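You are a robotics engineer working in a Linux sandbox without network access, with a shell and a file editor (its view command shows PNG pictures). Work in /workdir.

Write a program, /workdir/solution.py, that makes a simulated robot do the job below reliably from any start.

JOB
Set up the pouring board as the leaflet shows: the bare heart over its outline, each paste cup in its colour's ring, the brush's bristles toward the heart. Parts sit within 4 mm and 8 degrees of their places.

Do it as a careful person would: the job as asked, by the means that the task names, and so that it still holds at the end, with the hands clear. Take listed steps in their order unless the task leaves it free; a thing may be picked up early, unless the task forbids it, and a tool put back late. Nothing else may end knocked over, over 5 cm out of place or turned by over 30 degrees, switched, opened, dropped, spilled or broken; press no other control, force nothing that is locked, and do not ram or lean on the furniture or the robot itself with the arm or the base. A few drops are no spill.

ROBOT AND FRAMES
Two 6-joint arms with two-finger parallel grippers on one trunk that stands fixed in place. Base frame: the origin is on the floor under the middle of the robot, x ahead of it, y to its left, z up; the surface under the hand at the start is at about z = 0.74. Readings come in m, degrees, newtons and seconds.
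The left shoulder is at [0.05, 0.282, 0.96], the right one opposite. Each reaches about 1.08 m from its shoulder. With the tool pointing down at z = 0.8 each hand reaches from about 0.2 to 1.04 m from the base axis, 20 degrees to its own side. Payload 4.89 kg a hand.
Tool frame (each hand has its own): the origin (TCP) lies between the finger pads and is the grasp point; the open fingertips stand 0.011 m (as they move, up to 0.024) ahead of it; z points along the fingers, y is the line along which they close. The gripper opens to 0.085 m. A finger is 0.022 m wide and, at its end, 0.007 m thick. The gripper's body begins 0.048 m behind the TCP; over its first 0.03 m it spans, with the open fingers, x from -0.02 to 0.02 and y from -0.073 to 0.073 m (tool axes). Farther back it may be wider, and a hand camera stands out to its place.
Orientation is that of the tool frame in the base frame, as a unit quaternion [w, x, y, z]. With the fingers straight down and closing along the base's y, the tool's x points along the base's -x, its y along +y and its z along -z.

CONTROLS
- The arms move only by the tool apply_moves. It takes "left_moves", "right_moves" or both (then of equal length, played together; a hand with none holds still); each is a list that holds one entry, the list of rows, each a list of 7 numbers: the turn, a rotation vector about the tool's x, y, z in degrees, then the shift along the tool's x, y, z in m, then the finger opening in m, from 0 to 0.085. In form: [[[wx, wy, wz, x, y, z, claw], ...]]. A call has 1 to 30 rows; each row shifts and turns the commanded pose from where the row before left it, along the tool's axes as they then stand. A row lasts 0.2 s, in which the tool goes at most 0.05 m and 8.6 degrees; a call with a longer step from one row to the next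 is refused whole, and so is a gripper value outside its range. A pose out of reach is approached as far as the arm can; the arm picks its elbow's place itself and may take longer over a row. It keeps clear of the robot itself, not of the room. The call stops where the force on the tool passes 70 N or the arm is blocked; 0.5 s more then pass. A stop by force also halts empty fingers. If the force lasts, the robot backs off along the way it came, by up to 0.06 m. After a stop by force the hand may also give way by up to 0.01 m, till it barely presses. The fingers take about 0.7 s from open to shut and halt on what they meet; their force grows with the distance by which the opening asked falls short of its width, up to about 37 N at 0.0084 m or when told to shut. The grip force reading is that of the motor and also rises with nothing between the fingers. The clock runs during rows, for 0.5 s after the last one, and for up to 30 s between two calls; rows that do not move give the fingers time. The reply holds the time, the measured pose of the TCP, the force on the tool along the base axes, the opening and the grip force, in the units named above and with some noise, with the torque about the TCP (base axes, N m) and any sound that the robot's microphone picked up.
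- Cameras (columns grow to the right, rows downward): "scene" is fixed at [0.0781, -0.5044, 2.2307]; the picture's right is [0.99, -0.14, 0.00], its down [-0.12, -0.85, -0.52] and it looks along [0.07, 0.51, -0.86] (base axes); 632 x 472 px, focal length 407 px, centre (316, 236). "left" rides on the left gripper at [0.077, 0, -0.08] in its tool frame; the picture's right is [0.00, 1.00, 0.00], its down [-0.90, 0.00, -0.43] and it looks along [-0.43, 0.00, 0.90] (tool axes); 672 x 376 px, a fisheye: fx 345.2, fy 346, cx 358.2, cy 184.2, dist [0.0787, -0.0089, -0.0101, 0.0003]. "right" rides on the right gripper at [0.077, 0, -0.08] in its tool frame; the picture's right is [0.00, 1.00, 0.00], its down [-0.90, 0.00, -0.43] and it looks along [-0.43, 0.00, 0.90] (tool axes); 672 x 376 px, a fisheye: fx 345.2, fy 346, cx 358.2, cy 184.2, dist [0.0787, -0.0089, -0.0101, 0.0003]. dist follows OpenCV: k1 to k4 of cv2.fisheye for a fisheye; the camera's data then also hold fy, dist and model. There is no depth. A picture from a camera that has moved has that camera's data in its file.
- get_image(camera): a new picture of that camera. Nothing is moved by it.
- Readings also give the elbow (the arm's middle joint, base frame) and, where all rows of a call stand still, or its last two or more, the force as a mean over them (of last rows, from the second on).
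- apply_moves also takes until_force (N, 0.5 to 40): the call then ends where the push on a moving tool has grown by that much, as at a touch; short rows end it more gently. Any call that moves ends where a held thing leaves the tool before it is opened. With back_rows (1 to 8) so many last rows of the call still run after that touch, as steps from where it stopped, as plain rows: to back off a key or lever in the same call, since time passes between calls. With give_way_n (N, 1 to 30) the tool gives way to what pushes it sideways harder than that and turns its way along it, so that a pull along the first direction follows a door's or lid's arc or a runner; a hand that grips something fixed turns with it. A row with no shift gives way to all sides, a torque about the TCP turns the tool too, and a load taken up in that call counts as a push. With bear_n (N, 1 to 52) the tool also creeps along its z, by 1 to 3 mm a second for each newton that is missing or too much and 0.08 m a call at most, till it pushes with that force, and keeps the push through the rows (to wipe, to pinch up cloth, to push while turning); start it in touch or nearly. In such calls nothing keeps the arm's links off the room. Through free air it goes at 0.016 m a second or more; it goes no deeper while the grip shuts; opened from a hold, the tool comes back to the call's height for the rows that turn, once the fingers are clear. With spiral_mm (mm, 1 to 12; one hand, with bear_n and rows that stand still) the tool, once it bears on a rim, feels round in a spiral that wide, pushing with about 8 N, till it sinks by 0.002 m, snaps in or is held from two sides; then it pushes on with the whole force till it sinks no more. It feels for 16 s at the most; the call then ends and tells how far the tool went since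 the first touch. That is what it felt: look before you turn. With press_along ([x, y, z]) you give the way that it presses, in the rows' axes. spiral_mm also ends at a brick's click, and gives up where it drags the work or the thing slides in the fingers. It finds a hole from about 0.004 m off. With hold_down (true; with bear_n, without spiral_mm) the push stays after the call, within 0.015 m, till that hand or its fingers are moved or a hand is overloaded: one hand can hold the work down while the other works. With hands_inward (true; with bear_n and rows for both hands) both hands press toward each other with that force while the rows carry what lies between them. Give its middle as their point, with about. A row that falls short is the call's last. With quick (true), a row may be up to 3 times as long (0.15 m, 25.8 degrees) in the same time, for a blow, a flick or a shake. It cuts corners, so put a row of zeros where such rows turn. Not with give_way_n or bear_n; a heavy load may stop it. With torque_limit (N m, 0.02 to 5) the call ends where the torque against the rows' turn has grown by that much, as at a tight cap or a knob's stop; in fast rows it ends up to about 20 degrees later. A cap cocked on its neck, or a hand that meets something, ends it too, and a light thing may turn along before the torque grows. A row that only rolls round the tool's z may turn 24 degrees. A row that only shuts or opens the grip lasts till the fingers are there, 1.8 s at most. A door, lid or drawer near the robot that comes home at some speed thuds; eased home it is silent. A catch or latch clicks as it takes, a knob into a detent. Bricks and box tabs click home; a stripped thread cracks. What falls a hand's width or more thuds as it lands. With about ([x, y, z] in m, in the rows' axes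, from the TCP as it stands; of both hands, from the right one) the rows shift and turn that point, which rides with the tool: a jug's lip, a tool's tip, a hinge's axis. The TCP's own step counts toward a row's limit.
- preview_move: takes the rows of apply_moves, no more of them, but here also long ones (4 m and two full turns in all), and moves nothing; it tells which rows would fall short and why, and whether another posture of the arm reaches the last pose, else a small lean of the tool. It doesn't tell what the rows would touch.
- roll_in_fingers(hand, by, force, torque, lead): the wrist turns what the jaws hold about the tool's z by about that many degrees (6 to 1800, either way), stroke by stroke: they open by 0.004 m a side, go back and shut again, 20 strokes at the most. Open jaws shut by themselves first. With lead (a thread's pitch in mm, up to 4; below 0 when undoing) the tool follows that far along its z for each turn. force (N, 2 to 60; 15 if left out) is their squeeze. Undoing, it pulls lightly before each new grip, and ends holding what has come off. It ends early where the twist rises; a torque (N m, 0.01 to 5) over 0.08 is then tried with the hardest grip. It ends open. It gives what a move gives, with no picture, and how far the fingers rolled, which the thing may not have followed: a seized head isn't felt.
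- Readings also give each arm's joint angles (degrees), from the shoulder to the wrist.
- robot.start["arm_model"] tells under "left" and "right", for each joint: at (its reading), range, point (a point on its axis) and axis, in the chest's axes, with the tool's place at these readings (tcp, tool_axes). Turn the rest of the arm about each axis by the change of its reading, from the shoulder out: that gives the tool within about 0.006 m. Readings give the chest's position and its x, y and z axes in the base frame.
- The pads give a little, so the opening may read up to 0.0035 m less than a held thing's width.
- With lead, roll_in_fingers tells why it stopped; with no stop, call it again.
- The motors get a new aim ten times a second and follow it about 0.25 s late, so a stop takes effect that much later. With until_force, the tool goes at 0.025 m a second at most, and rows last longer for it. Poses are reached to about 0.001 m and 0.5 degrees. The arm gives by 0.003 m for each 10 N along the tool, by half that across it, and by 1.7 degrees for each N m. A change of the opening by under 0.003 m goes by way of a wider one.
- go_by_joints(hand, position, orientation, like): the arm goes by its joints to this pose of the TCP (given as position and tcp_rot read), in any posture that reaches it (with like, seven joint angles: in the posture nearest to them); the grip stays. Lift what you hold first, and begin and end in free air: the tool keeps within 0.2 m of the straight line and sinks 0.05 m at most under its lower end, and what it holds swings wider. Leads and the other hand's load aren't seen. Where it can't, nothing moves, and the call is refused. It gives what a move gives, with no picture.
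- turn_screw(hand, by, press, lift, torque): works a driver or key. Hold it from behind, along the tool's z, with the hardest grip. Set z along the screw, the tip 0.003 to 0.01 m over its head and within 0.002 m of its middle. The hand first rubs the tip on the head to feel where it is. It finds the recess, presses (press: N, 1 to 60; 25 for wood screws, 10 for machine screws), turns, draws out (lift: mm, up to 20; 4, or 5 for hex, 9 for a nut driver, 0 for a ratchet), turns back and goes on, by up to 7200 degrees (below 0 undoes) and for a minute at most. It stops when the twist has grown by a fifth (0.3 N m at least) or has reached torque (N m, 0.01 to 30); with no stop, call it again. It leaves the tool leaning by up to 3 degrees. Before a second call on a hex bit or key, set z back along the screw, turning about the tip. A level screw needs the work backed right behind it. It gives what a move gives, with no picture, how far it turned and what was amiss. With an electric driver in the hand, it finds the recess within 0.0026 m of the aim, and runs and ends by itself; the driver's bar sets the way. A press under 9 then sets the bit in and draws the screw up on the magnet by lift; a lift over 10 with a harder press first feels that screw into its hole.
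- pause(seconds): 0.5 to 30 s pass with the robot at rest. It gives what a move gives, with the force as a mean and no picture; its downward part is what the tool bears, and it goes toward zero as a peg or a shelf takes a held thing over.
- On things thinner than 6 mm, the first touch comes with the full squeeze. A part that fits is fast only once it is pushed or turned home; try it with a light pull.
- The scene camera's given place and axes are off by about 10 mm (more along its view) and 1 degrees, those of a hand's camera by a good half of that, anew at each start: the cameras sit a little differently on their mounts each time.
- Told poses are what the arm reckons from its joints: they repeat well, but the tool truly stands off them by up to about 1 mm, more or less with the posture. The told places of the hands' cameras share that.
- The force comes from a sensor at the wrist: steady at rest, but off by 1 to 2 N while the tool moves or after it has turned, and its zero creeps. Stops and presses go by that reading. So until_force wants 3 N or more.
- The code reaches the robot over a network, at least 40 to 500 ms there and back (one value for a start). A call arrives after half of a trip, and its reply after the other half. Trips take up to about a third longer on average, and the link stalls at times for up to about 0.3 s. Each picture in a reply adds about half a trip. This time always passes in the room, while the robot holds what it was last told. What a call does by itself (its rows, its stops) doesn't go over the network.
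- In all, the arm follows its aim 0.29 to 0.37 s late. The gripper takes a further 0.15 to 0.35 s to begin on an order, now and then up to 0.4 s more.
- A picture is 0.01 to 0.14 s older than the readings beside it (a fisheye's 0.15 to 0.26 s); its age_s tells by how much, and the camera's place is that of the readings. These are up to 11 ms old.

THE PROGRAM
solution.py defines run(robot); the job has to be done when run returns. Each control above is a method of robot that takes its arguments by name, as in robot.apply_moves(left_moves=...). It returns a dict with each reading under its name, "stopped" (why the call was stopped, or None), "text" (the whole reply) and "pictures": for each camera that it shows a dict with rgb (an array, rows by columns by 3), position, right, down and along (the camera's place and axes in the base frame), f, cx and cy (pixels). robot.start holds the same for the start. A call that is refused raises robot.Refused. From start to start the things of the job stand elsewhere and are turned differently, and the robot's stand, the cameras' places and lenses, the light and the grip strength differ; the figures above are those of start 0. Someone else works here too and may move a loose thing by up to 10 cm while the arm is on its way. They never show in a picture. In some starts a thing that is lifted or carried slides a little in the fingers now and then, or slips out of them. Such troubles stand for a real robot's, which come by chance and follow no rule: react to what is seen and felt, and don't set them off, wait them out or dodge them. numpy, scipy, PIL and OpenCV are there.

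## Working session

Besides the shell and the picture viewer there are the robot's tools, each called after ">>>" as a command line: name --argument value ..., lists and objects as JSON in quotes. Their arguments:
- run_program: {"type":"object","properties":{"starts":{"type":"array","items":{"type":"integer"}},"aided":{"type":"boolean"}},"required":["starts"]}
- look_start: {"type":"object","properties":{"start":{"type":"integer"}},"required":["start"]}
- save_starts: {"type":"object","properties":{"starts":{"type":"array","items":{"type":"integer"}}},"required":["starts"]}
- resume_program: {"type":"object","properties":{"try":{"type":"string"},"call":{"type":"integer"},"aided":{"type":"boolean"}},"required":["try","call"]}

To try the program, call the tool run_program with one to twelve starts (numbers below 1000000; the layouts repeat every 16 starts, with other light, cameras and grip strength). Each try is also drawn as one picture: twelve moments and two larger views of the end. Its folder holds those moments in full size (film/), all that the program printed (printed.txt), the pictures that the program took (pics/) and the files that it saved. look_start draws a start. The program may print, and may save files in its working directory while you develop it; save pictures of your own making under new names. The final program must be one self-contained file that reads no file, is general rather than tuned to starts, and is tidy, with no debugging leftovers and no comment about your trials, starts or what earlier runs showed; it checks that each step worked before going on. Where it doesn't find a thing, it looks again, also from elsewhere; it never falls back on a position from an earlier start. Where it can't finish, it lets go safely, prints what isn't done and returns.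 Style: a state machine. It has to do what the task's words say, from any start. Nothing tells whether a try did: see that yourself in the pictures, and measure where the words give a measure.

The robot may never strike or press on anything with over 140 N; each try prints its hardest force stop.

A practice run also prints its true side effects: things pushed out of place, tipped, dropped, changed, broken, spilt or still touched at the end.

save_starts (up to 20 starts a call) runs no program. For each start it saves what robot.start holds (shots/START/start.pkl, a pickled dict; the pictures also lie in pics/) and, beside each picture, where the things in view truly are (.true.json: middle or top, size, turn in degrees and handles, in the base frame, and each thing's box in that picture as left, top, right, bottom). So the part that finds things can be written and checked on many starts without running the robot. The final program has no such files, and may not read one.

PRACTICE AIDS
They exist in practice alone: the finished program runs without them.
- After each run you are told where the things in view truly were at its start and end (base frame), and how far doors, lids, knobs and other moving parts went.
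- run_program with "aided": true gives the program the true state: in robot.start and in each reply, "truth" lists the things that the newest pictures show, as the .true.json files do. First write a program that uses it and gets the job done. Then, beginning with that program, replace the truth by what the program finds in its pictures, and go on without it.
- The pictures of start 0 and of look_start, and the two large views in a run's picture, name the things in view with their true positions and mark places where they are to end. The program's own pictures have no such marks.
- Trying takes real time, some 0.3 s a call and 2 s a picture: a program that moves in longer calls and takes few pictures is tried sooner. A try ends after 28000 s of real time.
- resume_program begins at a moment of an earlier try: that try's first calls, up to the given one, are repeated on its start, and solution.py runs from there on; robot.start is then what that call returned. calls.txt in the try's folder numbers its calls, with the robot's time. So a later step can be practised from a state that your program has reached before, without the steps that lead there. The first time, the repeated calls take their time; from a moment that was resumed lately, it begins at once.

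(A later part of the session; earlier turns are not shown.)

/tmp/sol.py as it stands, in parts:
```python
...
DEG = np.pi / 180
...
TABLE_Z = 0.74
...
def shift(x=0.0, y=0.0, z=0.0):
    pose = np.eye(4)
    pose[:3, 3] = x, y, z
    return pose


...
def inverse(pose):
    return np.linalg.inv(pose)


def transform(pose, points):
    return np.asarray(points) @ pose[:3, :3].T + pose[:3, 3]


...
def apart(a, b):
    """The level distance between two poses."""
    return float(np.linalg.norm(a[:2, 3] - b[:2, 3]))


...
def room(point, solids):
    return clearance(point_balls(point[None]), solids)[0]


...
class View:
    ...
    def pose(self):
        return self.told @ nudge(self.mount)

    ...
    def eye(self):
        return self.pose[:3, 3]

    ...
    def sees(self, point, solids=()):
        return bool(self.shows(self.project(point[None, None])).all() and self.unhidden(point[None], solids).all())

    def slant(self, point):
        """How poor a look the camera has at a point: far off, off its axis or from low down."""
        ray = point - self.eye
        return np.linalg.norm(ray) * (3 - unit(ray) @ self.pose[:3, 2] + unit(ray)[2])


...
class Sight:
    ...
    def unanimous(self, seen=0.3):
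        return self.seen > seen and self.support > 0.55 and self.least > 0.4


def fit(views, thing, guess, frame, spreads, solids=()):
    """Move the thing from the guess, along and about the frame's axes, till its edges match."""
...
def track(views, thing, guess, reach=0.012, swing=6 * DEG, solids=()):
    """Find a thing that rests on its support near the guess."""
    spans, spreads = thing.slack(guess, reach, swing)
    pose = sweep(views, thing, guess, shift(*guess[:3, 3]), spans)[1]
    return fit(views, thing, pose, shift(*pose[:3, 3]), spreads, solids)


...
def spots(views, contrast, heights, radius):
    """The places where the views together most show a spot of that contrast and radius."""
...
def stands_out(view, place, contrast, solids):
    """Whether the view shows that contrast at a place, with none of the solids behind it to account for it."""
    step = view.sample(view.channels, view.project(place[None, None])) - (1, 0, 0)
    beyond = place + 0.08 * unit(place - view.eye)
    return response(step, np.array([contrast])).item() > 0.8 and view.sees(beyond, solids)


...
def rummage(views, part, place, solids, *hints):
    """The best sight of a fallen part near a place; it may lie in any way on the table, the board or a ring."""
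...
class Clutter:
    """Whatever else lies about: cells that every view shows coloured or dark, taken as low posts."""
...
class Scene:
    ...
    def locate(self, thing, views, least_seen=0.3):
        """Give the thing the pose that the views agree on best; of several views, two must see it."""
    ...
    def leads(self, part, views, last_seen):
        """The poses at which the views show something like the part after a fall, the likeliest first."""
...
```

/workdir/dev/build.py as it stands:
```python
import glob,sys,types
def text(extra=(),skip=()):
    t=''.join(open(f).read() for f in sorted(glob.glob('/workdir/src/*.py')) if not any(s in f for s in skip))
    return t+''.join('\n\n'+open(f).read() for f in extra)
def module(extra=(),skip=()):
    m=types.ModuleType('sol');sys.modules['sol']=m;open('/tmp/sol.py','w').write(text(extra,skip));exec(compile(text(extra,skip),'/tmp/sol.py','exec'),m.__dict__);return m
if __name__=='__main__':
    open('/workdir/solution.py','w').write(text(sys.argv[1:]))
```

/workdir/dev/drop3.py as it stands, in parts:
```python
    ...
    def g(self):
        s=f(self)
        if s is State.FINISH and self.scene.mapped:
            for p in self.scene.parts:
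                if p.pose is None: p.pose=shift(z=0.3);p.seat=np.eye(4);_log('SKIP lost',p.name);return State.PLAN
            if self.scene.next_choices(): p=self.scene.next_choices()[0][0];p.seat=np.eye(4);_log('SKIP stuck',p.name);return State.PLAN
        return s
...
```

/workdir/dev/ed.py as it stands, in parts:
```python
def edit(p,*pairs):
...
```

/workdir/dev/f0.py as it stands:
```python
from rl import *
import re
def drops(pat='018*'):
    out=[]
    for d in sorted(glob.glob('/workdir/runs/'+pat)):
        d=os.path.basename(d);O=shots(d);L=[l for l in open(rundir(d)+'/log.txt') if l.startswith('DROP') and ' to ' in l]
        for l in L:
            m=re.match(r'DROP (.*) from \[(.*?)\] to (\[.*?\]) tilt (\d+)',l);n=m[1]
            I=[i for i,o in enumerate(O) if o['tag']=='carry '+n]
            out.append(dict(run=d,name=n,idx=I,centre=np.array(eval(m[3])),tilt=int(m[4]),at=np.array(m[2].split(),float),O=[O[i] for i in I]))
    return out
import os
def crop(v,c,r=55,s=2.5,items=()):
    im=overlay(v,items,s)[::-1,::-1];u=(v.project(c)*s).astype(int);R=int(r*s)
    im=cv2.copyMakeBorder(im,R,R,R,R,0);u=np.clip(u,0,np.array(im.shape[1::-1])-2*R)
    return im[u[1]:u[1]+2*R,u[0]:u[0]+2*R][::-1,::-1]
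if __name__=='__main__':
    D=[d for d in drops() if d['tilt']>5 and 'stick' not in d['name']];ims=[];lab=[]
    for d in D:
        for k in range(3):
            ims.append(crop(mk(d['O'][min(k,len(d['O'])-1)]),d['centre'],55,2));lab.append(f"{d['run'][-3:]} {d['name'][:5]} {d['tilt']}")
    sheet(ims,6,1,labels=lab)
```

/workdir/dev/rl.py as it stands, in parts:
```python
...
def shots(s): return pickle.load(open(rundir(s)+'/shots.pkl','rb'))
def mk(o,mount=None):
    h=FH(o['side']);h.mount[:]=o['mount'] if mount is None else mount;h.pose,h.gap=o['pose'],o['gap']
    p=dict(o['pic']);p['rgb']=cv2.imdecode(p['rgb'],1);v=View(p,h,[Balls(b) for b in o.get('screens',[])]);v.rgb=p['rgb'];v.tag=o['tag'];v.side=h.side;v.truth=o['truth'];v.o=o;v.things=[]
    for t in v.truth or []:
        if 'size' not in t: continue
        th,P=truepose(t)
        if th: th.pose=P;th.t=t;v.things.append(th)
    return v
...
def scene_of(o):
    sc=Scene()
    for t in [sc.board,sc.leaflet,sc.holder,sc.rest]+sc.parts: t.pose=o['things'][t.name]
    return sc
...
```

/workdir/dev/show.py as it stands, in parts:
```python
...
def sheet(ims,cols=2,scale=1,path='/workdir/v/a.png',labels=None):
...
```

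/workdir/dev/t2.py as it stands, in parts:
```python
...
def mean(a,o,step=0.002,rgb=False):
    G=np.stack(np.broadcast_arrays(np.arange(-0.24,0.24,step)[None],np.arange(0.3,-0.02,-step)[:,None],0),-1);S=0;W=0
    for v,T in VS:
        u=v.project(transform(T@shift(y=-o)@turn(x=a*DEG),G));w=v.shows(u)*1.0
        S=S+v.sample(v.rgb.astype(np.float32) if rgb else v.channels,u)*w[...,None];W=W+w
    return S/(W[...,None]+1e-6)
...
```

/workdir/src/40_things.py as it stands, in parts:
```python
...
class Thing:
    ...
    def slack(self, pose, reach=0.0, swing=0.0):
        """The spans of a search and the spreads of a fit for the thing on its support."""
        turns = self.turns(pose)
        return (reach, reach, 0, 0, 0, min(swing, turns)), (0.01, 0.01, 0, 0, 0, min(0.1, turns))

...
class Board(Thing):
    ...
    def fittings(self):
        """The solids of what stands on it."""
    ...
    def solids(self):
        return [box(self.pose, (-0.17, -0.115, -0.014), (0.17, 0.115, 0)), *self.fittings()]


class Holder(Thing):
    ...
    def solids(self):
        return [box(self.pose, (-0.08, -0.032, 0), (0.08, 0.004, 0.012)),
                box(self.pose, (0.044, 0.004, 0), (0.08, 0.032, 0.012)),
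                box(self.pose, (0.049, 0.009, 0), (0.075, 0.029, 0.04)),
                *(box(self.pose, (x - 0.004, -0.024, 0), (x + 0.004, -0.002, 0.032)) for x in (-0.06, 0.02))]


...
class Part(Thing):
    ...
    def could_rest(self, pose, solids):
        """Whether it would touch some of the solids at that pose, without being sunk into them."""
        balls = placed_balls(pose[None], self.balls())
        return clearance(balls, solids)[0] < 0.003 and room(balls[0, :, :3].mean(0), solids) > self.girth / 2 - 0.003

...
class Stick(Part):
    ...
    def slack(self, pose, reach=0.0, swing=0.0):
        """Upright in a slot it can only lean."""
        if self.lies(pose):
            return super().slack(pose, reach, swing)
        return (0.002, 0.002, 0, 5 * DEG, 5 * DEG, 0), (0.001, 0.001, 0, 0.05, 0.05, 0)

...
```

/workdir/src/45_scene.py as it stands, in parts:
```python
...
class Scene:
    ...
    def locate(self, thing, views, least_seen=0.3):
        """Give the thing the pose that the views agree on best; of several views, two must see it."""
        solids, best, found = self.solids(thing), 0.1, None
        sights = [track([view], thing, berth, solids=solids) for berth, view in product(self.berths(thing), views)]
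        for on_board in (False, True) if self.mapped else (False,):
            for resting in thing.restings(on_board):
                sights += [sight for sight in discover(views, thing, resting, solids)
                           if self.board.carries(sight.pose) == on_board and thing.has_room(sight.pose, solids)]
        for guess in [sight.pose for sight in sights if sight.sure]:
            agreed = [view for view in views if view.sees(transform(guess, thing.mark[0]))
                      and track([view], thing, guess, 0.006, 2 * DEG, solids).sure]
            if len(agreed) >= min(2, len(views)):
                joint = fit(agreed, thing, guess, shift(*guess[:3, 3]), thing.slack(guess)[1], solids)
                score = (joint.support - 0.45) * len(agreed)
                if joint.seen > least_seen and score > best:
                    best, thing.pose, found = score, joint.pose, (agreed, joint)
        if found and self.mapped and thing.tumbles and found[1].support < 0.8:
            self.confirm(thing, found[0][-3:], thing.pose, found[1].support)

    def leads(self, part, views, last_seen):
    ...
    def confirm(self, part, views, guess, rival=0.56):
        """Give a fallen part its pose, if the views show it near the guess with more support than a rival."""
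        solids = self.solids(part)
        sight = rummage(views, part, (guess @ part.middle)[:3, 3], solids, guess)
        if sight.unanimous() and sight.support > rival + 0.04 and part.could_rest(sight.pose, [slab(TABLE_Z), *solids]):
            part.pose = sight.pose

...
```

>>> run_program --starts '[159,161,166,169,168]' --aided true

```text
start 159: the program ran to its end; ended at 1532 s after 641 calls; force stops 0; side effects: none; picture: runs/033_start159/film.png
truly, at the start (base frame, m): pouring board middle [0.849, 0.114, 0.761], turned -91.0 degrees; small riser cup middle [0.6, -0.044, 0.76], turned -11.0 degrees; small riser cup middle [0.912, -0.231, 0.76], turned -43.0 degrees; small riser cup middle [0.655, -0.23, 0.76], turned 167.0 degrees; small riser cup middle [0.958, -0.145, 0.76], turned 113.0 degrees; bare plywood heart middle [0.879, 0.418, 0.775], turned -81.0 degrees; red paste cup middle [1.083, -0.195, 0.768], turned 119.0 degrees; gold paste cup middle [0.768, -0.156, 0.768], turned 154.0 degrees; silver paste cup middle [0.856, -0.139, 0.768], turned 108.0 degrees; alcohol dropper middle [0.753, -0.231, 0.789], turned -66.0 degrees; dabbing brush middle [0.606, 0.316, 0.768], turned -72.0 degrees; upright stir stick middle [0.663, 0.246, 0.809], turned -72.0 degrees; brush holder middle [0.624, 0.301, 0.76], turned -72.0 degrees; purple heart paperweight middle [0.723, -0.455, 0.748], turned -80.0 degrees; pink mailer left inner wall middle [0.745, -0.549, 0.741], turned to -0.0 degrees (shut 90.0, open 0.0); pink mailer left front ear middle [0.666, -0.623, 0.741], turned to -0.0 degrees (shut 90.0, open 0.0)
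truly, at the end (base frame, m): pouring board middle [0.849, 0.114, 0.761], turned -91.0 degrees; small riser cup middle [0.819, 0.16, 0.774], turned 9.0 degrees; small riser cup middle [0.82, 0.221, 0.774], turned -166.0 degrees; small riser cup middle [0.885, 0.146, 0.774], turned 140.0 degrees; bare plywood heart middle [0.837, 0.19, 0.797], turned -91.0 degrees; red paste cup middle [0.524, 0.0, 0.763], turned 102.0 degrees; gold paste cup middle [0.922, -0.018, 0.782], turned 154.0 degrees; silver paste cup middle [0.85, 0.051, 0.782], turned 122.0 degrees; alcohol dropper middle [0.85, -0.018, 0.803], turned -52.0 degrees; dabbing brush middle [0.75, 0.044, 0.77], turned -91.0 degrees; upright stir stick middle [0.793, -0.02, 0.811], turned -91.0 degrees; pink mailer left front ear middle [0.666, -0.623, 0.741], turned to -0.0 degrees (shut 90.0, open 0.0)
truly, parts that move: pink mailer left inner wall turns from 90 (shut) to 0 (open) degrees: -0 at the start, -0 to -0 on the way, -0 at the end; pink mailer left front ear turns from 90 (shut) to 0 (open) degrees: -0 at the start, -0 to -0 on the way, -0 at the end; pink mailer left lid wing turns from 90 (shut) to 0 (open) degrees: 0 at the start, 0 to 0 on the way, 0 at the end; pink mailer left wall top turns from 90 (shut) to 0 (open) degrees: -0 at the start, -0 to -0 on the way, -0 at the end
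CARRY: the riser cup 1 has slipped out of the fingers
CARRY: the riser cup 2 has slipped out of the fingers
CARRY: the riser cup 4 has slipped out of the fingers
APPROACH: the riser cup 4 is not where it was
CARRY: the riser cup 3 has slipped out of the fingers
CARRY: the left arm stopped in row 13 (left hand): the held thing left the tool; the commanded pose is now the measured one
Not found: red paste cup
The pouring board is set up.

start 161: the program ran to its end; ended at 1709 s after 583 calls; force stops 0; side effects: none; picture: runs/033_start161/film.png
truly, at the start (base frame, m): pouring board middle [0.775, 0.11, 0.761], turned -90.0 degrees; small riser cup middle [0.558, 0.041, 0.76], turned -86.0 degrees; small riser cup middle [0.619, -0.219, 0.76], turned -65.0 degrees; small riser cup middle [0.862, -0.254, 0.76], turned -49.0 degrees; small riser cup middle [0.668, -0.107, 0.76], turned -81.0 degrees; bare plywood heart middle [0.814, 0.426, 0.775], turned -88.0 degrees; red paste cup middle [0.538, -0.189, 0.768], turned -180.0 degrees; gold paste cup middle [0.732, -0.273, 0.768], turned 87.0 degrees; silver paste cup middle [0.802, -0.159, 0.768], turned 78.0 degrees; alcohol dropper middle [1.013, -0.27, 0.789], turned 156.0 degrees; dabbing brush middle [0.537, 0.3, 0.768], turned -56.0 degrees; upright stir stick middle [0.61, 0.247, 0.809], turned -56.0 degrees; brush holder middle [0.559, 0.29, 0.76], turned -56.0 degrees; purple heart paperweight middle [0.673, -0.455, 0.748], turned -80.0 degrees; pendant box middle [0.795, -0.455, 0.748], turned -97.0 degrees; pink mailer left inner wall middle [0.695, -0.549, 0.741], turned to -0.0 degrees (shut 90.0, open 0.0)
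truly, at the end (base frame, m): pouring board middle [0.775, 0.11, 0.761], turned -90.0 degrees; small riser cup middle [0.745, 0.153, 0.774], turned -72.0 degrees; small riser cup middle [0.746, 0.215, 0.774], turned -35.0 degrees; small riser cup middle [0.849, 0.259, 0.776], turned -14.0 degrees; small riser cup middle [0.812, 0.141, 0.774], turned -46.0 degrees; bare plywood heart middle [0.761, 0.185, 0.797], turned -90.0 degrees; red paste cup middle [0.85, 0.048, 0.782], turned -150.0 degrees; gold paste cup middle [0.85, -0.021, 0.782], turned 103.0 degrees; silver paste cup middle [0.778, 0.049, 0.782], turned 86.0 degrees; alcohol dropper middle [0.777, -0.021, 0.803], turned -175.0 degrees; dabbing brush middle [0.677, 0.041, 0.77], turned -90.0 degrees; upright stir stick middle [0.721, -0.024, 0.811], turned -90.0 degrees; pink mailer left front ear middle [0.616, -0.623, 0.741], turned to -0.0 degrees (shut 90.0, open 0.0); purple heart paperweight middle [0.673, -0.455, 0.748], turned -80.0 degrees; brush holder middle [0.559, 0.29, 0.76], turned -56.0 degrees; pink mailer left inner wall middle [0.695, -0.549, 0.741], turned to -0.0 degrees (shut 90.0, open 0.0)
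truly, parts that move: pink mailer left inner wall turns from 90 (shut) to 0 (open) degrees: -0 at the start, -0 to -0 on the way, -0 at the end; pink mailer left front ear turns from 90 (shut) to 0 (open) degrees: -0 at the start, -0 to -0 on the way, -0 at the end; pink mailer left wall top turns from 90 (shut) to 0 (open) degrees: -0 at the start, -0 to -0 on the way, -0 at the end; pink mailer left lid wing turns from 90 (shut) to 0 (open) degrees: 0 at the start, 0 to 0 on the way, 0 at the end
CARRY: the riser cup 1 has slipped out of the fingers
CARRY: the riser cup 2 has slipped out of the fingers
CARRY: the riser cup 3 has slipped out of the fingers
APPROACH: the riser cup 3 is not where it was
Not found: riser cup 3
CARRY: the silver paste cup has slipped out of the fingers
The pouring board is set up.

start 166: the program ran to its end; ended at 1203 s after 521 calls; force stops 0; side effects: none; picture: runs/033_start166/film.png
truly, at the start (base frame, m): pouring board middle [0.73, 0.109, 0.761], turned -91.0 degrees; small riser cup middle [0.53, 0.097, 0.76], turned -122.0 degrees; small riser cup middle [0.738, -0.213, 0.76], turned 13.0 degrees; small riser cup middle [0.823, -0.155, 0.76], turned -127.0 degrees; small riser cup middle [0.697, -0.123, 0.76], turned -141.0 degrees; bare plywood heart middle [0.752, 0.404, 0.775], turned -88.0 degrees; red paste cup middle [0.459, -0.071, 0.768], turned 131.0 degrees; gold paste cup middle [0.764, -0.302, 0.768], turned -125.0 degrees; silver paste cup middle [0.575, -0.156, 0.768], turned 83.0 degrees; alcohol dropper middle [0.919, -0.148, 0.789], turned -140.0 degrees; dabbing brush middle [0.531, 0.426, 0.768], turned -101.0 degrees; upright stir stick middle [0.547, 0.337, 0.809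], turned -101.0 degrees; purple heart paperweight middle [0.623, -0.455, 0.748], turned -80.0 degrees; pendant box middle [0.745, -0.455, 0.748], turned -97.0 degrees; pink mailer left inner wall middle [0.645, -0.549, 0.741], turned to -0.0 degrees (shut 90.0, open 0.0); pink mailer left wall top middle [0.645, -0.58, 0.741], turned to -0.0 degrees (shut 90.0, open 0.0)
truly, at the end (base frame, m): pouring board middle [0.73, 0.109, 0.761], turned -91.0 degrees; small riser cup middle [0.7, 0.153, 0.774], turned -136.0 degrees; small riser cup middle [0.701, 0.215, 0.774], turned 5.0 degrees; small riser cup middle [0.767, 0.141, 0.774], turned 137.0 degrees; bare plywood heart middle [0.718, 0.185, 0.797], turned -91.0 degrees; red paste cup middle [0.805, 0.046, 0.782], turned 145.0 degrees; gold paste cup middle [0.803, -0.024, 0.782], turned -111.0 degrees; silver paste cup middle [0.732, 0.048, 0.782], turned 98.0 degrees; alcohol dropper middle [0.731, -0.023, 0.803], turned -126.0 degrees; dabbing brush middle [0.631, 0.039, 0.77], turned -91.0 degrees; upright stir stick middle [0.674, -0.024, 0.811], turned -91.0 degrees; brush holder middle [0.54, 0.404, 0.76], turned -101.0 degrees; pink mailer left front ear middle [0.566, -0.623, 0.741], turned to -0.0 degrees (shut 90.0, open 0.0); purple heart paperweight middle [0.623, -0.455, 0.748], turned -80.0 degrees; pink mailer left inner wall middle [0.645, -0.549, 0.741], turned to -0.0 degrees (shut 90.0, open 0.0); pink mailer left wall top middle [0.645, -0.58, 0.741], turned to -0.0 degrees (shut 90.0, open 0.0)
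truly, parts that move: pink mailer left inner wall turns from 90 (shut) to 0 (open) degrees: -0 at the start, -0 to -0 on the way, -0 at the end; pink mailer left wall top turns from 90 (shut) to 0 (open) degrees: -0 at the start, -0 to -0 on the way, -0 at the end; pink mailer left front ear turns from 90 (shut) to 0 (open) degrees: -0 at the start, -0 to -0 on the way, -0 at the end; pink mailer left outer wall turns from 90 (shut) to 0 (open) degrees: -0 at the start, -0 to -0 on the way, -0 at the end; pink mailer front wall turns from 90 (shut) to 0 (open) degrees: 0 at the start, 0 to 0 on the way, 0 at the end; pink mailer left back ear turns from 90 (shut) to 0 (open) degrees: 0 at the start, 0 to 0 on the way, 0 at the end; pink mailer left lid wing turns from 90 (shut) to 0 (open) degrees: 0 at the start, 0 to 0 on the way, 0 at the end
CARRY: the riser cup 2 has slipped out of the fingers
CARRY: the riser cup 1 has slipped out of the fingers
CARRY: the riser cup 3 has slipped out of the fingers
CARRY: the silver paste cup has slipped out of the fingers
The pouring board is set up.

start 169: the program ran to its end; ended at 2966 s after 1027 calls; force stops 0; side effects: none; picture: runs/033_start169/film.png
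truly, at the start (base frame, m): pouring board middle [0.775, 0.16, 0.761], turned -90.0 degrees; small riser cup middle [0.577, 0.111, 0.76], turned -171.0 degrees; small riser cup middle [0.559, -0.031, 0.76], turned 158.0 degrees; small riser cup middle [0.583, -0.154, 0.76], turned -95.0 degrees; small riser cup middle [0.904, -0.102, 0.76], turned 125.0 degrees; bare plywood heart middle [0.821, 0.469, 0.775], turned -80.0 degrees; red paste cup middle [0.787, -0.117, 0.768], turned -126.0 degrees; gold paste cup middle [0.703, -0.184, 0.768], turned -180.0 degrees; silver paste cup middle [1.078, -0.16, 0.768], turned -143.0 degrees; alcohol dropper middle [0.812, -0.207, 0.789], turned -20.0 degrees; dabbing brush middle [0.52, 0.366, 0.768], turned -78.0 degrees; upright stir stick middle [0.569, 0.29, 0.809], turned -78.0 degrees; brush holder middle [0.537, 0.349, 0.76], turned -78.0 degrees; purple heart paperweight middle [0.673, -0.405, 0.748], turned -80.0 degrees; board rest middle [0.826, 0.47, 0.756], turned -88.0 degrees; pink mailer left inner wall middle [0.695, -0.499, 0.741], turned to -0.0 degrees (shut 90.0, open 0.0)
truly, at the end (base frame, m): pouring board middle [0.771, 0.162, 0.761], turned -90.0 degrees; small riser cup middle [0.74, 0.207, 0.774], turned -155.0 degrees; small riser cup middle [0.74, 0.269, 0.774], turned 153.0 degrees; small riser cup middle [0.81, 0.197, 0.776], turned -89.0 degrees; small riser cup middle [0.783, 0.153, 0.774], turned 111.0 degrees; bare plywood heart middle [0.755, 0.257, 0.799], turned -90.0 degrees; red paste cup middle [0.845, 0.1, 0.782], turned 105.0 degrees; gold paste cup middle [0.847, 0.03, 0.782], turned 180.0 degrees; silver paste cup middle [0.882, -0.068, 0.768], turned 155.0 degrees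; alcohol dropper middle [0.773, 0.031, 0.803], turned -4.0 degrees; dabbing brush middle [0.673, 0.093, 0.77], turned -90.0 degrees; upright stir stick middle [0.715, 0.028, 0.811], turned -90.0 degrees; pink mailer left front ear middle [0.616, -0.573, 0.741], turned to -0.0 degrees (shut 90.0, open 0.0); brush holder middle [0.537, 0.349, 0.76], turned -78.0 degrees; pink mailer front wall middle [0.615, -0.68, 0.741], turned to 0.0 degrees (shut 90.0, open 0.0); purple heart paperweight middle [0.673, -0.405, 0.748], turned -80.0 degrees
truly, parts that move: pink mailer left inner wall turns from 90 (shut) to 0 (open) degrees: -0 at the start, -0 to -0 on the way, -0 at the end; pink mailer left front ear turns from 90 (shut) to 0 (open) degrees: -0 at the start, -0 to -0 on the way, -0 at the end; pink mailer front wall turns from 90 (shut) to 0 (open) degrees: 0 at the start, 0 to 0 on the way, 0 at the end; pink mailer left wall top turns from 90 (shut) to 0 (open) degrees: -0 at the start, -0 to -0 on the way, -0 at the end; pink mailer left back ear turns from 90 (shut) to 0 (open) degrees: 0 at the start, 0 to 0 on the way, 0 at the end; pink mailer left outer wall turns from 90 (shut) to 0 (open) degrees: -0 at the start, -0 to -0 on the way, -0 at the end
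CARRY: the riser cup 1 has slipped out of the fingers
CARRY: the riser cup 3 has slipped out of the fingers
Not found: riser cup 3
APPROACH: the riser cup 2 is not where it was
CARRY: the riser cup 2 has slipped out of the fingers
CARRY: the riser cup 4 has slipped out of the fingers
APPROACH: the fingers met something on the way to the riser cup 4
CARRY: the silver paste cup has slipped out of the fingers
Not found: silver paste cup
CARRY: the gold paste cup has slipped out of the fingers
CHECK: the red paste cup is not where it was left
INSPECT: the heart is not to be seen in its place
APPROACH: the heart is not where it was
APPROACH: the heart is not where it was
APPROACH: the heart is not where it was
APPROACH: the heart is not where it was
APPROACH: the heart is not where it was
APPROACH: the heart is not where it was
APPROACH: the heart is not where it was
No way is left to move the heart.
The pouring board is set up.

start 168: the program ran to its end; ended at 2147 s after 758 calls; force stops 0; side effects: none; picture: runs/033_start168/film.png
truly, at the start (base frame, m): pouring board middle [0.706, 0.166, 0.761], turned -91.0 degrees; small riser cup middle [0.513, 0.176, 0.76], turned 166.0 degrees; small riser cup middle [0.508, -0.152, 0.76], turned -6.0 degrees; small riser cup middle [0.75, -0.076, 0.76], turned 89.0 degrees; small riser cup middle [0.704, -0.192, 0.76], turned -91.0 degrees; bare plywood heart middle [0.757, 0.484, 0.775], turned -83.0 degrees; red paste cup middle [0.787, -0.161, 0.768], turned 61.0 degrees; gold paste cup middle [0.596, -0.177, 0.768], turned -56.0 degrees; silver paste cup middle [0.512, 0.043, 0.768], turned 14.0 degrees; alcohol dropper middle [0.928, -0.116, 0.789], turned -67.0 degrees; dabbing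 brush middle [0.471, 0.395, 0.768], turned -76.0 degrees; upright stir stick middle [0.523, 0.321, 0.809], turned -76.0 degrees; pendant box middle [0.695, -0.405, 0.748], turned -97.0 degrees; purple heart paperweight middle [0.573, -0.405, 0.748], turned -80.0 degrees; brush holder middle [0.489, 0.379, 0.76], turned -76.0 degrees; pink mailer left inner wall middle [0.595, -0.499, 0.741], turned to -0.0 degrees (shut 90.0, open 0.0)
truly, at the end (base frame, m): pouring board middle [0.706, 0.166, 0.761], turned -91.0 degrees; small riser cup middle [0.678, 0.211, 0.774], turned 163.0 degrees; small riser cup middle [0.677, 0.274, 0.774], turned 47.0 degrees; small riser cup middle [0.744, 0.198, 0.774], turned 112.0 degrees; bare plywood heart middle [0.694, 0.243, 0.801], turned -93.0 degrees; red paste cup middle [0.781, 0.104, 0.782], turned 74.0 degrees; gold paste cup middle [0.779, 0.033, 0.782], turned -42.0 degrees; silver paste cup middle [0.709, 0.105, 0.782], turned 28.0 degrees; alcohol dropper middle [0.707, 0.034, 0.803], turned -84.0 degrees; dabbing brush middle [0.607, 0.099, 0.77], turned -91.0 degrees; upright stir stick middle [0.689, -0.031, 0.741], turned -88.0 degrees; pink mailer left front ear middle [0.516, -0.573, 0.741], turned to -0.0 degrees (shut 90.0, open 0.0); brush holder middle [0.49, 0.379, 0.76], turned -77.0 degrees; pink mailer left wall top middle [0.595, -0.53, 0.741], turned to -0.0 degrees (shut 90.0, open 0.0); pink mailer left inner wall middle [0.595, -0.499, 0.741], turned to -0.0 degrees (shut 90.0, open 0.0); pink mailer left outer wall middle [0.595, -0.563, 0.741], turned to -0.0 degrees (shut 90.0, open 0.0)
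truly, parts that move: pink mailer left inner wall turns from 90 (shut) to 0 (open) degrees: -0 at the start, -0 to -0 on the way, -0 at the end; pink mailer left front ear turns from 90 (shut) to 0 (open) degrees: -0 at the start, -0 to -0 on the way, -0 at the end; pink mailer left wall top turns from 90 (shut) to 0 (open) degrees: -0 at the start, -0 to -0 on the way, -0 at the end; pink mailer left outer wall turns from 90 (shut) to 0 (open) degrees: -0 at the start, -0 to -0 on the way, -0 at the end; pink mailer front wall turns from 90 (shut) to 0 (open) degrees: 0 at the start, 0 to 0 on the way, 0 at the end
CARRY: the riser cup 1 has slipped out of the fingers
APPROACH: the riser cup 1 is not where it was
CARRY: the riser cup 2 has slipped out of the fingers
CARRY: the riser cup 4 has slipped out of the fingers
CARRY: the riser cup 3 has slipped out of the fingers
APPROACH: the riser cup 3 is not where it was
No way is left to move the riser cup 3.
CARRY: the left arm stopped in row 8 (left hand): the held thing left the tool; the commanded pose is now the measured one
CARRY: the right arm stopped in row 9 (right hand): the held thing left the tool; the commanded pose is now the measured one
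CARRY: the right arm stopped in row 18 (right hand): the held thing left the tool; the commanded pose is now the measured one
No way is left to move the stir stick.
The pouring board is set up.
```

```bash
cd /workdir; for s in 159 161 166 169 168; do echo "== $s"; grep -h "^DROP\|^search\|^SKIP\|^!! [^c]" runs/033_start$s/log.txt | tail -n +2 | grep -v "heart" | sed -e 's/ cpu[0-9]*//' -e "s/Trouble//" -e 's/ t[0-9]* / /' | cut -c1-135; done
```

```text
== 159
DROP riser cup 1 from [0.888 0.141 0.827]
search c70 v21 2 views riser cup 1 at [0.886 0.123 0.758] err [1.1 1.2 0.7] tilt 10.8/8
DROP riser cup 2 from [0.749 0.165 0.814]
search c125 v33 2 views riser cup 2 at [0.72  0.146 0.75 ] err [-1.1  0.7  1.2] tilt 18.0/21
DROP riser cup 4 from [0.83  0.177 0.863]
search c186 v45 2 views riser cup 4 at [0.84  0.005 0.766] err [ 11.2 -93.4  10. ] tilt 0.0/99
!! approach c202 v48 ('the riser cup 4 is not where it was') 0.36/1.00/11.4mm/0.0 err [ 11.2 -93.4  10. ] tilt 0.0/99
search c218 v54 3 views riser cup 4 at [0.814 0.111 0.782] err [0.  0.7 2.3] tilt 99.4/99
DROP riser cup 3 from [0.759 0.224 0.829]
search c240 v59 2 views riser cup 3 at [0.749 0.181 0.754] err [0.4 0.4 0. ] tilt 0.0/0
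SKIP lost red paste cup
search c542 v125 21 views red paste cup at [0.  0.  0.3] err [-524.     0.  -434.5] tilt 0.0/82
== 161
DROP riser cup 1 from [0.69  0.175 0.814]
search c66 v21 2 views riser cup 1 at [0.666 0.162 0.754] err [1.  0.3 0. ] tilt 0.0/0
DROP riser cup 2 from [0.803 0.124 0.845]
search c119 v33 2 views riser cup 2 at [0.786 0.096 0.761] err [0.7 0.9 0.6] tilt 12.2/15
DROP riser cup 3 from [0.813 0.205 0.862]
search c202 v51 3 views riser cup 3 at [0.773 0.012 0.766] err [ -38.7 -128.    12. ] tilt 0.0/0
!! approach c219 v54 ('the riser cup 3 is not where it was') 0.25/1.00/10.5mm/0.0 err [ -38.7 -128.    12. ] tilt 0.0/0
SKIP lost riser cup 3
search c349 v93 21 views riser cup 3 at [0.  0.  0.3] err [-745. -153. -454.] tilt 0.0/0
DROP silver paste cup from [0.778 0.041 0.828]
search c409 v103 2 views silver paste cup at [ 0.785 -0.022  0.766] err [ 0.3 -0.9  0.5] tilt 0.0/0
== 166
DROP riser cup 2 from [0.646 0.177 0.815]
search c70 v23 2 views riser cup 2 at [0.639 0.164 0.754] err [ 0.3 -0.5  0. ] tilt 0.0/0
DROP riser cup 1 from [0.762 0.123 0.844]
search c131 v39 3 views riser cup 1 at [0.772 0.085 0.782] err [-0.6 -0.1  2.1] tilt 100.0/100
DROP riser cup 3 from [0.643 0.219 0.843]
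search c186 v51 2 views riser cup 3 at [0.641 0.157 0.754] err [0.4 0.1 0. ] tilt 0.0/0
DROP silver paste cup from [0.601 0.101 0.831]
search c343 v84 3 views silver paste cup at [0.593 0.041 0.74 ] err [ 0.1 -0.8  0.5] tilt 0.0/0
== 169
DROP riser cup 1 from [0.681 0.219 0.814]
search c67 v21 2 views riser cup 1 at [0.668 0.216 0.754] err [-0.5 -0.2  0. ] tilt 0.0/0
DROP riser cup 3 from [0.823 0.154 0.829]
SKIP lost riser cup 3
search c222 v61 21 views riser cup 3 at [0.  0.  0.3] err [-559.   31. -440.] tilt 0.0/0
!! approach c229 v63 ('the riser cup 2 is not where it was') 0.88/1.00/2.1mm/0.0 0.04/1.00/1.4mm/0.0 err [ 38.2 -54.3   0. ] tilt 0.0/0
search c238 v65 2 views riser cup 2 at [0.52  0.023 0.74 ] err [-0.3 -0.4  0. ] tilt 0.0/0
DROP riser cup 2 from [0.65  0.224 0.814]
search c269 v72 2 views riser cup 2 at [0.613 0.162 0.74 ] err [-0.4 -0.   0. ] tilt 0.0/0
DROP riser cup 4 from [0.785 0.15  0.843]
search c333 v88 3 views riser cup 4 at [0.747 0.134 0.78 ] err [ 0.  -0.2 -0.3] tilt 99.4/99
!! approach c356 v92 ('the fingers met something on the way to the riser cup 4') 0.80/1.00/3.1mm/0.5 0.84/0.89/1.6mm/0.8 err [-2.1  2. 
search c387 v101 3 views riser cup 4 at [0.748 0.134 0.78 ] err [ 0.2 -0.2 -0.2] tilt 100.0/99
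DROP silver paste cup from [0.801 0.079 0.828]
SKIP lost silver paste cup
search c607 v148 21 views silver paste cup at [0.  0.  0.3] err [-882.    68.  -439.5] tilt 0.0/180
DROP gold paste cup from [0.715 0.091 0.844]
search c637 v157 3 views gold paste cup at [0.715 0.07  0.775] err [-0.3 -0.1  2.2] tilt 81.4/82
search c753 v185 3 views red paste cup at [0.823 0.137 0.792] err [-0.9  0.   1.5] tilt 95.6/95
== 168
DROP riser cup 1 from [0.677 0.211 0.815]
search c64 v21 2 views riser cup 1 at [0.666 0.211 0.758] err [ 0.5  0.3 -0.6] tilt 9.5/8
!! approach c84 v26 ('the riser cup 1 is not where it was') 0.87/1.00/0.1mm/1.7 0.91/1.00/0.9mm/8.0 0.95/1.00/1.1mm/8.8 err [ 0.6  0.4 
search c90 v28 2 views riser cup 1 at [0.666 0.212 0.757] err [ 0.6  0.4 -0.9] tilt 9.4/8
DROP riser cup 2 from [0.744 0.178 0.829]
search c132 v38 2 views riser cup 2 at [0.744 0.113 0.766] err [-0.2 -1.   0. ] tilt 0.0/0
DROP riser cup 4 from [0.663 0.232 0.866]
search c185 v50 2 views riser cup 4 at [0.639 0.174 0.754] err [-0.5 -0.8  0. ] tilt 0.0/0
DROP riser cup 3 from [0.744 0.273 0.862]
search c242 v63 3 views riser cup 3 at [0.702 0.069 0.766] err [ -40.5 -126.5   12. ] tilt 0.0/0
!! approach c257 v66 ('the riser cup 3 is not where it was') 0.25/1.00/12.3mm/0.0 err [ -40.5 -126.5   12. ] tilt 0.0/0
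search c378 v102 21 views riser cup 3 at [0.719 0.261 0.796] err [-1.3 -0.5 -1.2] tilt 170.2/168
SKIP stuck riser cup 3
search c642 v162 21 views stir stick at [0.362 0.248 0.74 ] err [ 0.8 -0.2 -1.6] tilt 90.8/90 yaw 179.9
search c691 v173 3 views stir stick at [0.395 0.216 0.739] err [ 0.8 -1.  -2.2] tilt 90.3/90 yaw -179.7
search c737 v184 3 views stir stick at [ 0.632 -0.033  0.743] err [-0.  -0.3  0.1] tilt 91.9/90 yaw 179.8
SKIP stuck stir stick
```

```bash
cd /workdir; python dev/build.py; cd dev; cat > i3.py <<'E'
from f0 import *
for run,hi,n,name in (('159',45,2,'riser cup 4'),('161',51,3,'riser cup 3'),('168',63,3,'riser cup 3'),('161',103,2,'silver paste cup'),('168',38,2,'riser cup 2')):
    O=shots('033_start'+run)[hi-n:hi];V=[mk(o) for o in O];sc=scene_of(O[-1]);p=[t for t in sc.parts if t.name==name][0];sc.clutter=False;p.pose=None
    sc.confirm=lambda *a:None;sc.locate(p,V);P=p.pose;solids=sc.solids(p)
    S=[track([v],p,P,0.006,2*DEG,solids) for v in V];ag=[v for v,s in zip(V,S) if s.sure and v.sees(transform(P,p.mark[0]))]
    j=fit(ag,p,P,shift(*P[:3,3]),p.slack(P)[1],solids)
    print(run,name,P[:3,3],(inverse(sc.board.pose)@P)[:2,3],[f'{s.support:.2f}/{s.seen:.2f}' for s in S],f'joint {j.support:.2f} {j.least:.2f}','rests',p.could_rest(P,solids))
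E
python i3.py
```

```text
159 riser cup 4 [0.84  0.005 0.766] [ 0.109 -0.008] ['0.68/0.55', '0.75/1.00'] joint 0.56 0.23 rests True
161 riser cup 3 [0.773 0.012 0.766] [ 0.098 -0.002] ['0.74/1.00', '0.58/0.31', '0.74/0.84'] joint 0.54 0.27 rests True
168 riser cup 3 [0.702 0.069 0.766] [ 0.097 -0.002] ['0.75/1.00', '0.36/0.07', '0.74/0.83'] joint 0.53 0.24 rests True
161 silver paste cup [ 0.785 -0.022  0.766] [0.132 0.01 ] ['0.96/1.00', '0.95/1.00'] joint 0.95 0.94 rests True
168 riser cup 2 [0.744 0.113 0.766] [0.052 0.038] ['0.91/1.00', '0.91/1.00'] joint 0.91 0.91 rests True
```

```bash
cd /workdir; python - <<'E'
import sys
sys.path.insert(0,'dev'); from ed import edit
edit('45_scene.py',('''                    best, thing.pose, found = score, joint.pose, (agreed, joint)
        if found and self.mapped and thing.tumbles and found[1].support < 0.8:
            self.confirm(thing, found[0][-3:], thing.pose, found[1].support)
''','''                    best, thing.pose, found, witnesses = score, joint.pose, joint, agreed[-3:]
        if found and self.mapped and thing.tumbles and found.support < 0.8:
            thing.pose = found.pose if found.unanimous() else None
            self.confirm(thing, witnesses, found.pose, max(found.support, 0.56))
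'''),('solids, best, found = self.solids(thing), 0.1, None','solids, best, found, witnesses = self.solids(thing), 0.1, None, []'))
E
python dev/build.py; cd dev; cat > i4.py <<'E'
from f0 import *
for run,hi,n,name in (('159',45,2,'riser cup 4'),('161',51,3,'riser cup 3'),('168',63,3,'riser cup 3'),('161',103,2,'silver paste cup'),('168',38,2,'riser cup 2'),('159',21,2,'riser cup 1'),('159',33,2,'riser cup 2'),('161',33,2,'riser cup 2'),('168',21,2,'riser cup 1')):
    O=shots('033_start'+run)[hi-n:hi];V=[mk(o) for o in O];sc=scene_of(O[-1]);p=[t for t in sc.parts if t.name==name][0];sc.clutter=False;p.pose=None
    sc.locate(p,V);print(run,name,None if p.pose is None else p.pose[:3,3])
ims=[];lab=[]
for run,hi,key,c in (('159',125,'red',(.524,0,.763)),('161',93,'riser',(.849,.259,.776)),('169',61,'riser',(.8,.16,.776)),('169',148,'silver',(.882,-.068,.768))):
    O=shots('033_start'+run)[hi-28:hi];O=[o for o in O if o['tag'].startswith('search')];V=[mk(o) for o in O]
    T=[min([t for t in o['truth'] or [] if key in t['name']],key=lambda t:np.linalg.norm(np.array(t['centre'])-c),default=None) for o in O]
    T=[(tuple(t['centre']),t['tilt']) for t in T if t and np.linalg.norm(np.array(t['centre'])-c)<0.2];print(run,key,len(V),sorted(set(T),key=T.index)[:6])
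    c=np.array(T[-1][0]);W=sorted([v for v in V if v.sees(c)],key=lambda v:v.slant(c));print([round(v.slant(c),2) for v in W])
    for v in W[:2]: ims.append(crop(v,c,62,2.3));lab.append(run+key)
sheet(ims,4,1,labels=lab)
E
python i4.py
```

```text
159 riser cup 4 None
161 riser cup 3 None
168 riser cup 3 None
161 silver paste cup [ 0.785 -0.022  0.766]
168 riser cup 2 [0.744 0.113 0.766]
159 riser cup 1 [0.886 0.123 0.758]
159 riser cup 2 [0.72  0.146 0.75 ]
161 riser cup 2 [0.786 0.096 0.761]
168 riser cup 1 [0.666 0.211 0.758]
159 red 21 [((0.524, 0.0, 0.763), 82)]
[np.float64(0.4), np.float64(0.46), np.float64(0.47), np.float64(0.47), np.float64(0.52), np.float64(0.52), np.float64(0.83), np.float64(0.89), np.float64(0.98)]
161 riser 28 [((0.849, 0.259, 0.776), 98)]
[np.float64(0.27), np.float64(0.31), np.float64(0.32), np.float64(0.36), np.float64(0.37), np.float64(0.38), np.float64(0.42), np.float64(0.48), np.float64(0.53), np.float64(0.65), np.float64(0.91)]
169 riser 28 [((0.745, 0.204, 0.774), 0)]
[np.float64(0.31), np.float64(0.32), np.float64(0.33), np.float64(0.33), np.float64(0.34), np.float64(0.35), np.float64(0.35), np.float64(0.38), np.float64(0.39), np.float64(0.39), np.float64(0.54), np.float64(0.76), np.float64(0.82)]
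169 silver 24 [((0.882, -0.068, 0.768), 180)]
[np.float64(0.34), np.float64(0.38), np.float64(0.44), np.float64(0.46), np.float64(0.49), np.float64(0.49), np.float64(0.51), np.float64(0.53), np.float64(0.57), np.float64(0.64), np.float64(1.08), np.float64(1.24)]
```

View /workdir/v/a.png

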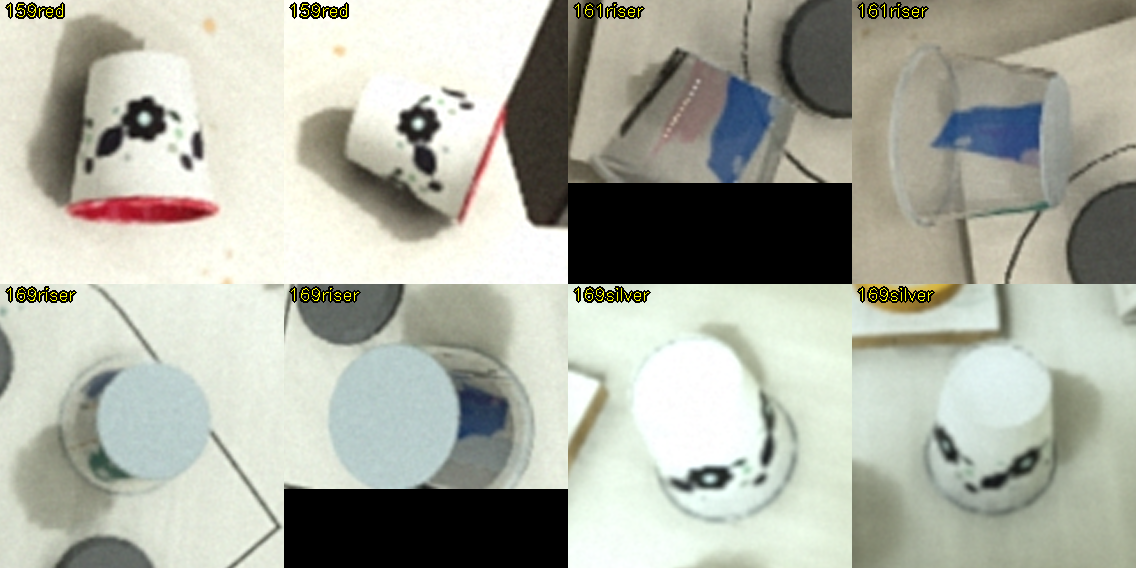

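```bash
cd /workdir/dev; cat > i5.py <<'E'
from f0 import *
CASES=(('159',125,21,'red paste cup',(.524,0,.763)),('161',93,21,'riser cup 3',(.849,.259,.776)),('169',148,21,'silver paste cup',(.882,-.068,.768)),('169',61,21,'riser cup 3',(.783,.153,.774)))
def setup(run,hi,name):
    S=shots('033_start'+run);k=[o['tag'].startswith('approach') for o in S].index(True)
    sc0=scene_of(S[k]);cl=Clutter([mk(o,[q for q in S[k:] if q['side']==o['side']][0]['mount']) for o in S[:k]],sc0.solids())
    lo=hi
    while S[lo-1]['tag'].startswith('search'): lo-=1
    O=S[lo:hi];sc=scene_of(O[0]);sc.clutter=cl;p=[t for t in sc.parts if t.name==name][0]
    return sc,p,[mk(o) for o in O]
if __name__=='__main__':
  for run,hi,n,name,c in CASES:
    sc,p,V=setup(run,hi,name);c=np.array(c);solids=sc.solids(p);known=sc.solids(p,sc.board)+sc.board.fittings();contrast=(*p.mark[2][:3],2.5)
    print('==',run,name,len(V),'clutter room',room(c*(1,1,0),[sc.clutter]).round(3))
    P=spots(V,contrast,TABLE_Z+p.girth+np.arange(4)*0.014,min(p.mark[1],0.012))
    for i,pl in [x for x in enumerate(P) if np.linalg.norm(x[1][:2]-c[:2])<0.045][:3]:
        clear=sorted((v for v in V if v.sees(pl,solids)),key=lambda v:v.slant(pl));x=rummage(clear[:3],p,pl,solids)
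        print(' spot',i,len(P),pl,room(pl,solids).round(3),sum(stands_out(v,pl,contrast,known) for v in clear),f'-> {x.support:.2f} {x.least:.2f}',(x.pose@p.middle)[:3,3],x.pose[2,2].round(2))
    clear=sorted((v for v in V if v.sees(c,solids)),key=lambda v:v.slant(c));x=rummage(clear[:3],p,c,solids);print(f' at truth {x.support:.2f} {x.least:.2f}',(x.pose@p.middle)[:3,3],x.pose[2,2].round(2))
    print(' leads',[(g@p.middle)[:3,3] for g in sc.leads(p,V,shift(*c+(0.03,0.05,0)))])
E
python i5.py
```

```text
Still running in the background as job /tmp/bash_jobs.1000/ab4c4300c589 (pid 12982).
```

```bash
J=/tmp/bash_jobs.1000/ab4c4300c589; cat $J/stdout $J/stderr; ps aux --sort=-%cpu | head -4 | cut -c1-160; free -m | head -2
```

```text
USER       PID %CPU %MEM    VSZ   RSS TTY      STAT START   TIME COMMAND
root         1  0.3  0.3  67764 14536 ?        S<Ll Dec22   4:18 /process_api --firecracker-init --addr 0.0.0.0:2024 --max-ws-buffer-size 32768 --block-local-co
               total        used        free      shared  buff/cache   available
Mem:            3984         774        2980          13         484        3210
```

```bash
J=/tmp/bash_jobs.1000/ab4c4300c589; kill -INT 12985; sleep 2; cat $J/stdout; tail -22 $J/stderr | cut -c1-150 | grep -v '^ *[\^~]'
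```

```text
== 159 red paste cup 21 clutter room 0.04
 spot 107 536 [0.494 0.004 0.763] 0.04 5 -> 0.92 0.82 [0.525 0.    0.764] 0.13
 spot 108 536 [0.522 0.012 0.777] 0.04 9 -> 0.92 0.83 [0.525 0.    0.764] 0.13
 spot 110 536 [0.518 0.032 0.763] 0.04 7 -> 0.81 0.66 [0.525 0.    0.764] 0.15
 at truth 0.93 0.83 [0.525 0.    0.764] 0.13
 leads [array([0.525, 0.   , 0.763]), array([0.525, 0.   , 0.763]), array([0.525, 0.   , 0.764]), array([0.525, 0.   , 0.764]), array([0.525, 0.   , 0.764]), array([0.52 , 0.007, 0.763])]
== 161 riser cup 3 39 clutter room 0.04
 spot 3 571 [0.842 0.248 0.79 ] 0.036 14 -> 0.58 0.48 [0.843 0.261 0.776] 0.13
 spot 145 571 [0.862 0.284 0.762] 0.008 11 -> 0.74 0.72 [0.849 0.259 0.777] -0.1
 at truth 0.48 0.33 [0.84  0.263 0.767] 0.13
  File "/workdir/dev/i5.py", line 19, in <module>
    print(' leads',[(g@p.middle)[:3,3] for g in sc.leads(p,V,shift(*c+(0.03,0.05,0)))])
  File "/tmp/sol.py", line 1348, in leads
    sights.append(rummage(clear[:3], part, place, solids))
  File "/tmp/sol.py", line 674, in rummage
    guesses.append(sweep(views, part, pose, shift(*place), (span, span, 0.013, 0, 0, part.turns(pose)), 4))
  File "/tmp/sol.py", line 488, in sweep
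    scores = np.mean([matches(view, pose) for view in views], axis=0)
  File "/tmp/sol.py", line 479, in matches
    inside, outside = (view.project((edges[:, :3] + side * edges[:, 3:6])[:, None] + shifts)
  File "/tmp/sol.py", line 479, in <genexpr>
    inside, outside = (view.project((edges[:, :3] + side * edges[:, 3:6])[:, None] + shifts)
  File "/tmp/sol.py", line 327, in project
    radius = np.hypot(local[..., 0], local[..., 1]) + 1e-12
KeyboardInterrupt
```

```bash
cd /workdir/dev; cat > i6.py <<'E'
from i5 import *
def aimed(v): a=v.pose[:3,2];return v.eye+a*(0.79-v.eye[2])/a[2]
for run,hi,n,name,c in CASES:
    sc,p,V=setup(run,hi,name);c=np.array(c);solids=sc.solids(p);known=sc.solids(p,sc.board)+sc.board.fittings();contrast=(*p.mark[2][:3],2.5)
    last=shift(*np.mean([aimed(v) for v in V[:3]],0));V=V[-21:] if run=='161' else V
    P=spots(V,contrast,TABLE_Z+p.girth+np.arange(4)*0.014,min(p.mark[1],0.012));places=[]
    for pl in sorted(P,key=lambda pl:apart(shift(*pl),last)//0.12):
        free=room(pl,solids)>0.2*p.girth and room(pl*(1,1,0),[sc.clutter])>0.01
        if free and all(np.linalg.norm(pl-o)>p.girth for o in places):
            if sum(stands_out(v,pl,contrast,known) for v in V if v.sees(pl,solids))>1: places.append(pl)
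    print(run,name,'last',last[:2,3],'away',apart(last,shift(*c)).round(2),len(places),'true at',[i for i,q in enumerate(places) if np.linalg.norm(q[:2]-c[:2])<0.035],flush=True)
    print('  ',' '.join(f'{q[0]:.2f},{q[1]:.2f}' for q in places[:14]))
import cProfile,pstats
sc,p,V=setup('161',93,'riser cup 3');c=np.array(CASES[1][4]);solids=sc.solids(p);clear=sorted((v for v in V if v.sees(c,solids)),key=lambda v:v.slant(c))
cProfile.run('rummage(clear[:3],p,c,solids)','/tmp/p');pstats.Stats('/tmp/p').sort_stats('tottime').print_stats(6)
E
OMP_NUM_THREADS=1 OPENBLAS_NUM_THREADS=1 timeout 500 python i6.py | grep -v '^$' | cut -c1-200
```

```text
Traceback (most recent call last):
  File "/workdir/dev/i6.py", line 11, in <module>
    print(run,name,'last',last[:2,3],'away',apart(last,shift(*c)).round(2),len(places),'true at',[i for i,q in enumerate(places) if np.linalg.norm(q[:2]-c[:2])<0.035],flush=True)
                                            ^^^^^^^^^^^^^^^^^^^^^^^^^^^
AttributeError: 'float' object has no attribute 'round'
```

```bash
cd /workdir/dev; sed -i 's/apart(last,shift(\*c)).round(2)/round(apart(last,shift(*c)),2)/' i6.py; OMP_NUM_THREADS=1 OPENBLAS_NUM_THREADS=1 timeout 500 python i6.py | grep -v '^$' | cut -c1-200
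```

```text
159 red paste cup last [0.88  0.036] away 0.36 91 true at [21, 31, 44, 45, 48, 49]
   0.92,0.04 0.85,0.08 0.92,0.01 0.84,0.02 0.76,0.04 0.86,-0.08 0.95,0.12 0.86,-0.06 0.77,-0.15 0.79,0.22 0.73,-0.09 0.79,-0.07 0.72,0.18 0.71,0.03
161 riser cup 3 last [0.772 0.013] away 0.26 68 true at [8, 12]
   0.85,0.04 0.81,-0.05 0.79,-0.09 0.79,-0.07 0.58,-0.13 0.73,-0.20 0.68,-0.07 0.65,-0.04 0.84,0.25 0.63,0.22 0.57,0.28 0.42,0.04 0.86,0.28 0.80,0.30
169 silver paste cup last [0.802 0.081] away 0.17 85 true at [5, 9, 12]
   0.87,-0.02 0.77,-0.03 0.80,-0.02 0.80,-0.09 0.71,0.27 0.87,-0.04 0.86,0.22 0.79,-0.05 0.85,0.28 0.86,-0.06 0.87,-0.11 0.73,-0.11 0.89,-0.10 0.67,-0.02
169 riser cup 3 last [0.824 0.156] away 0.04 89 true at []
   0.84,0.07 0.89,0.25 0.89,0.22 0.89,0.16 0.87,0.15 0.79,-0.04 0.61,0.27 0.71,0.10 0.80,0.35 0.62,0.28 0.80,0.34 0.89,0.30 0.85,0.39 0.68,0.34
Wed Dec 23 17:30:05 2026    /tmp/p
         4378674 function calls (4375707 primitive calls) in 45.218 seconds
   Ordered by: internal time
   List reduced from 209 to 6 due to restriction <6>
   ncalls  tottime  percall  cumtime  percall filename:lineno(function)
     6360   19.317    0.003   21.037    0.003 /tmp/sol.py:324(project)
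    71318    7.681    0.000    7.681    0.000 {method 'reduce' of 'numpy.ufunc' objects}
     2967    3.753    0.001   11.727    0.004 /tmp/sol.py:461(response)
    11880    3.425    0.000    3.425    0.000 {remap}
     8865    3.063    0.000   24.084    0.003 /tmp/sol.py:479(<genexpr>)
```

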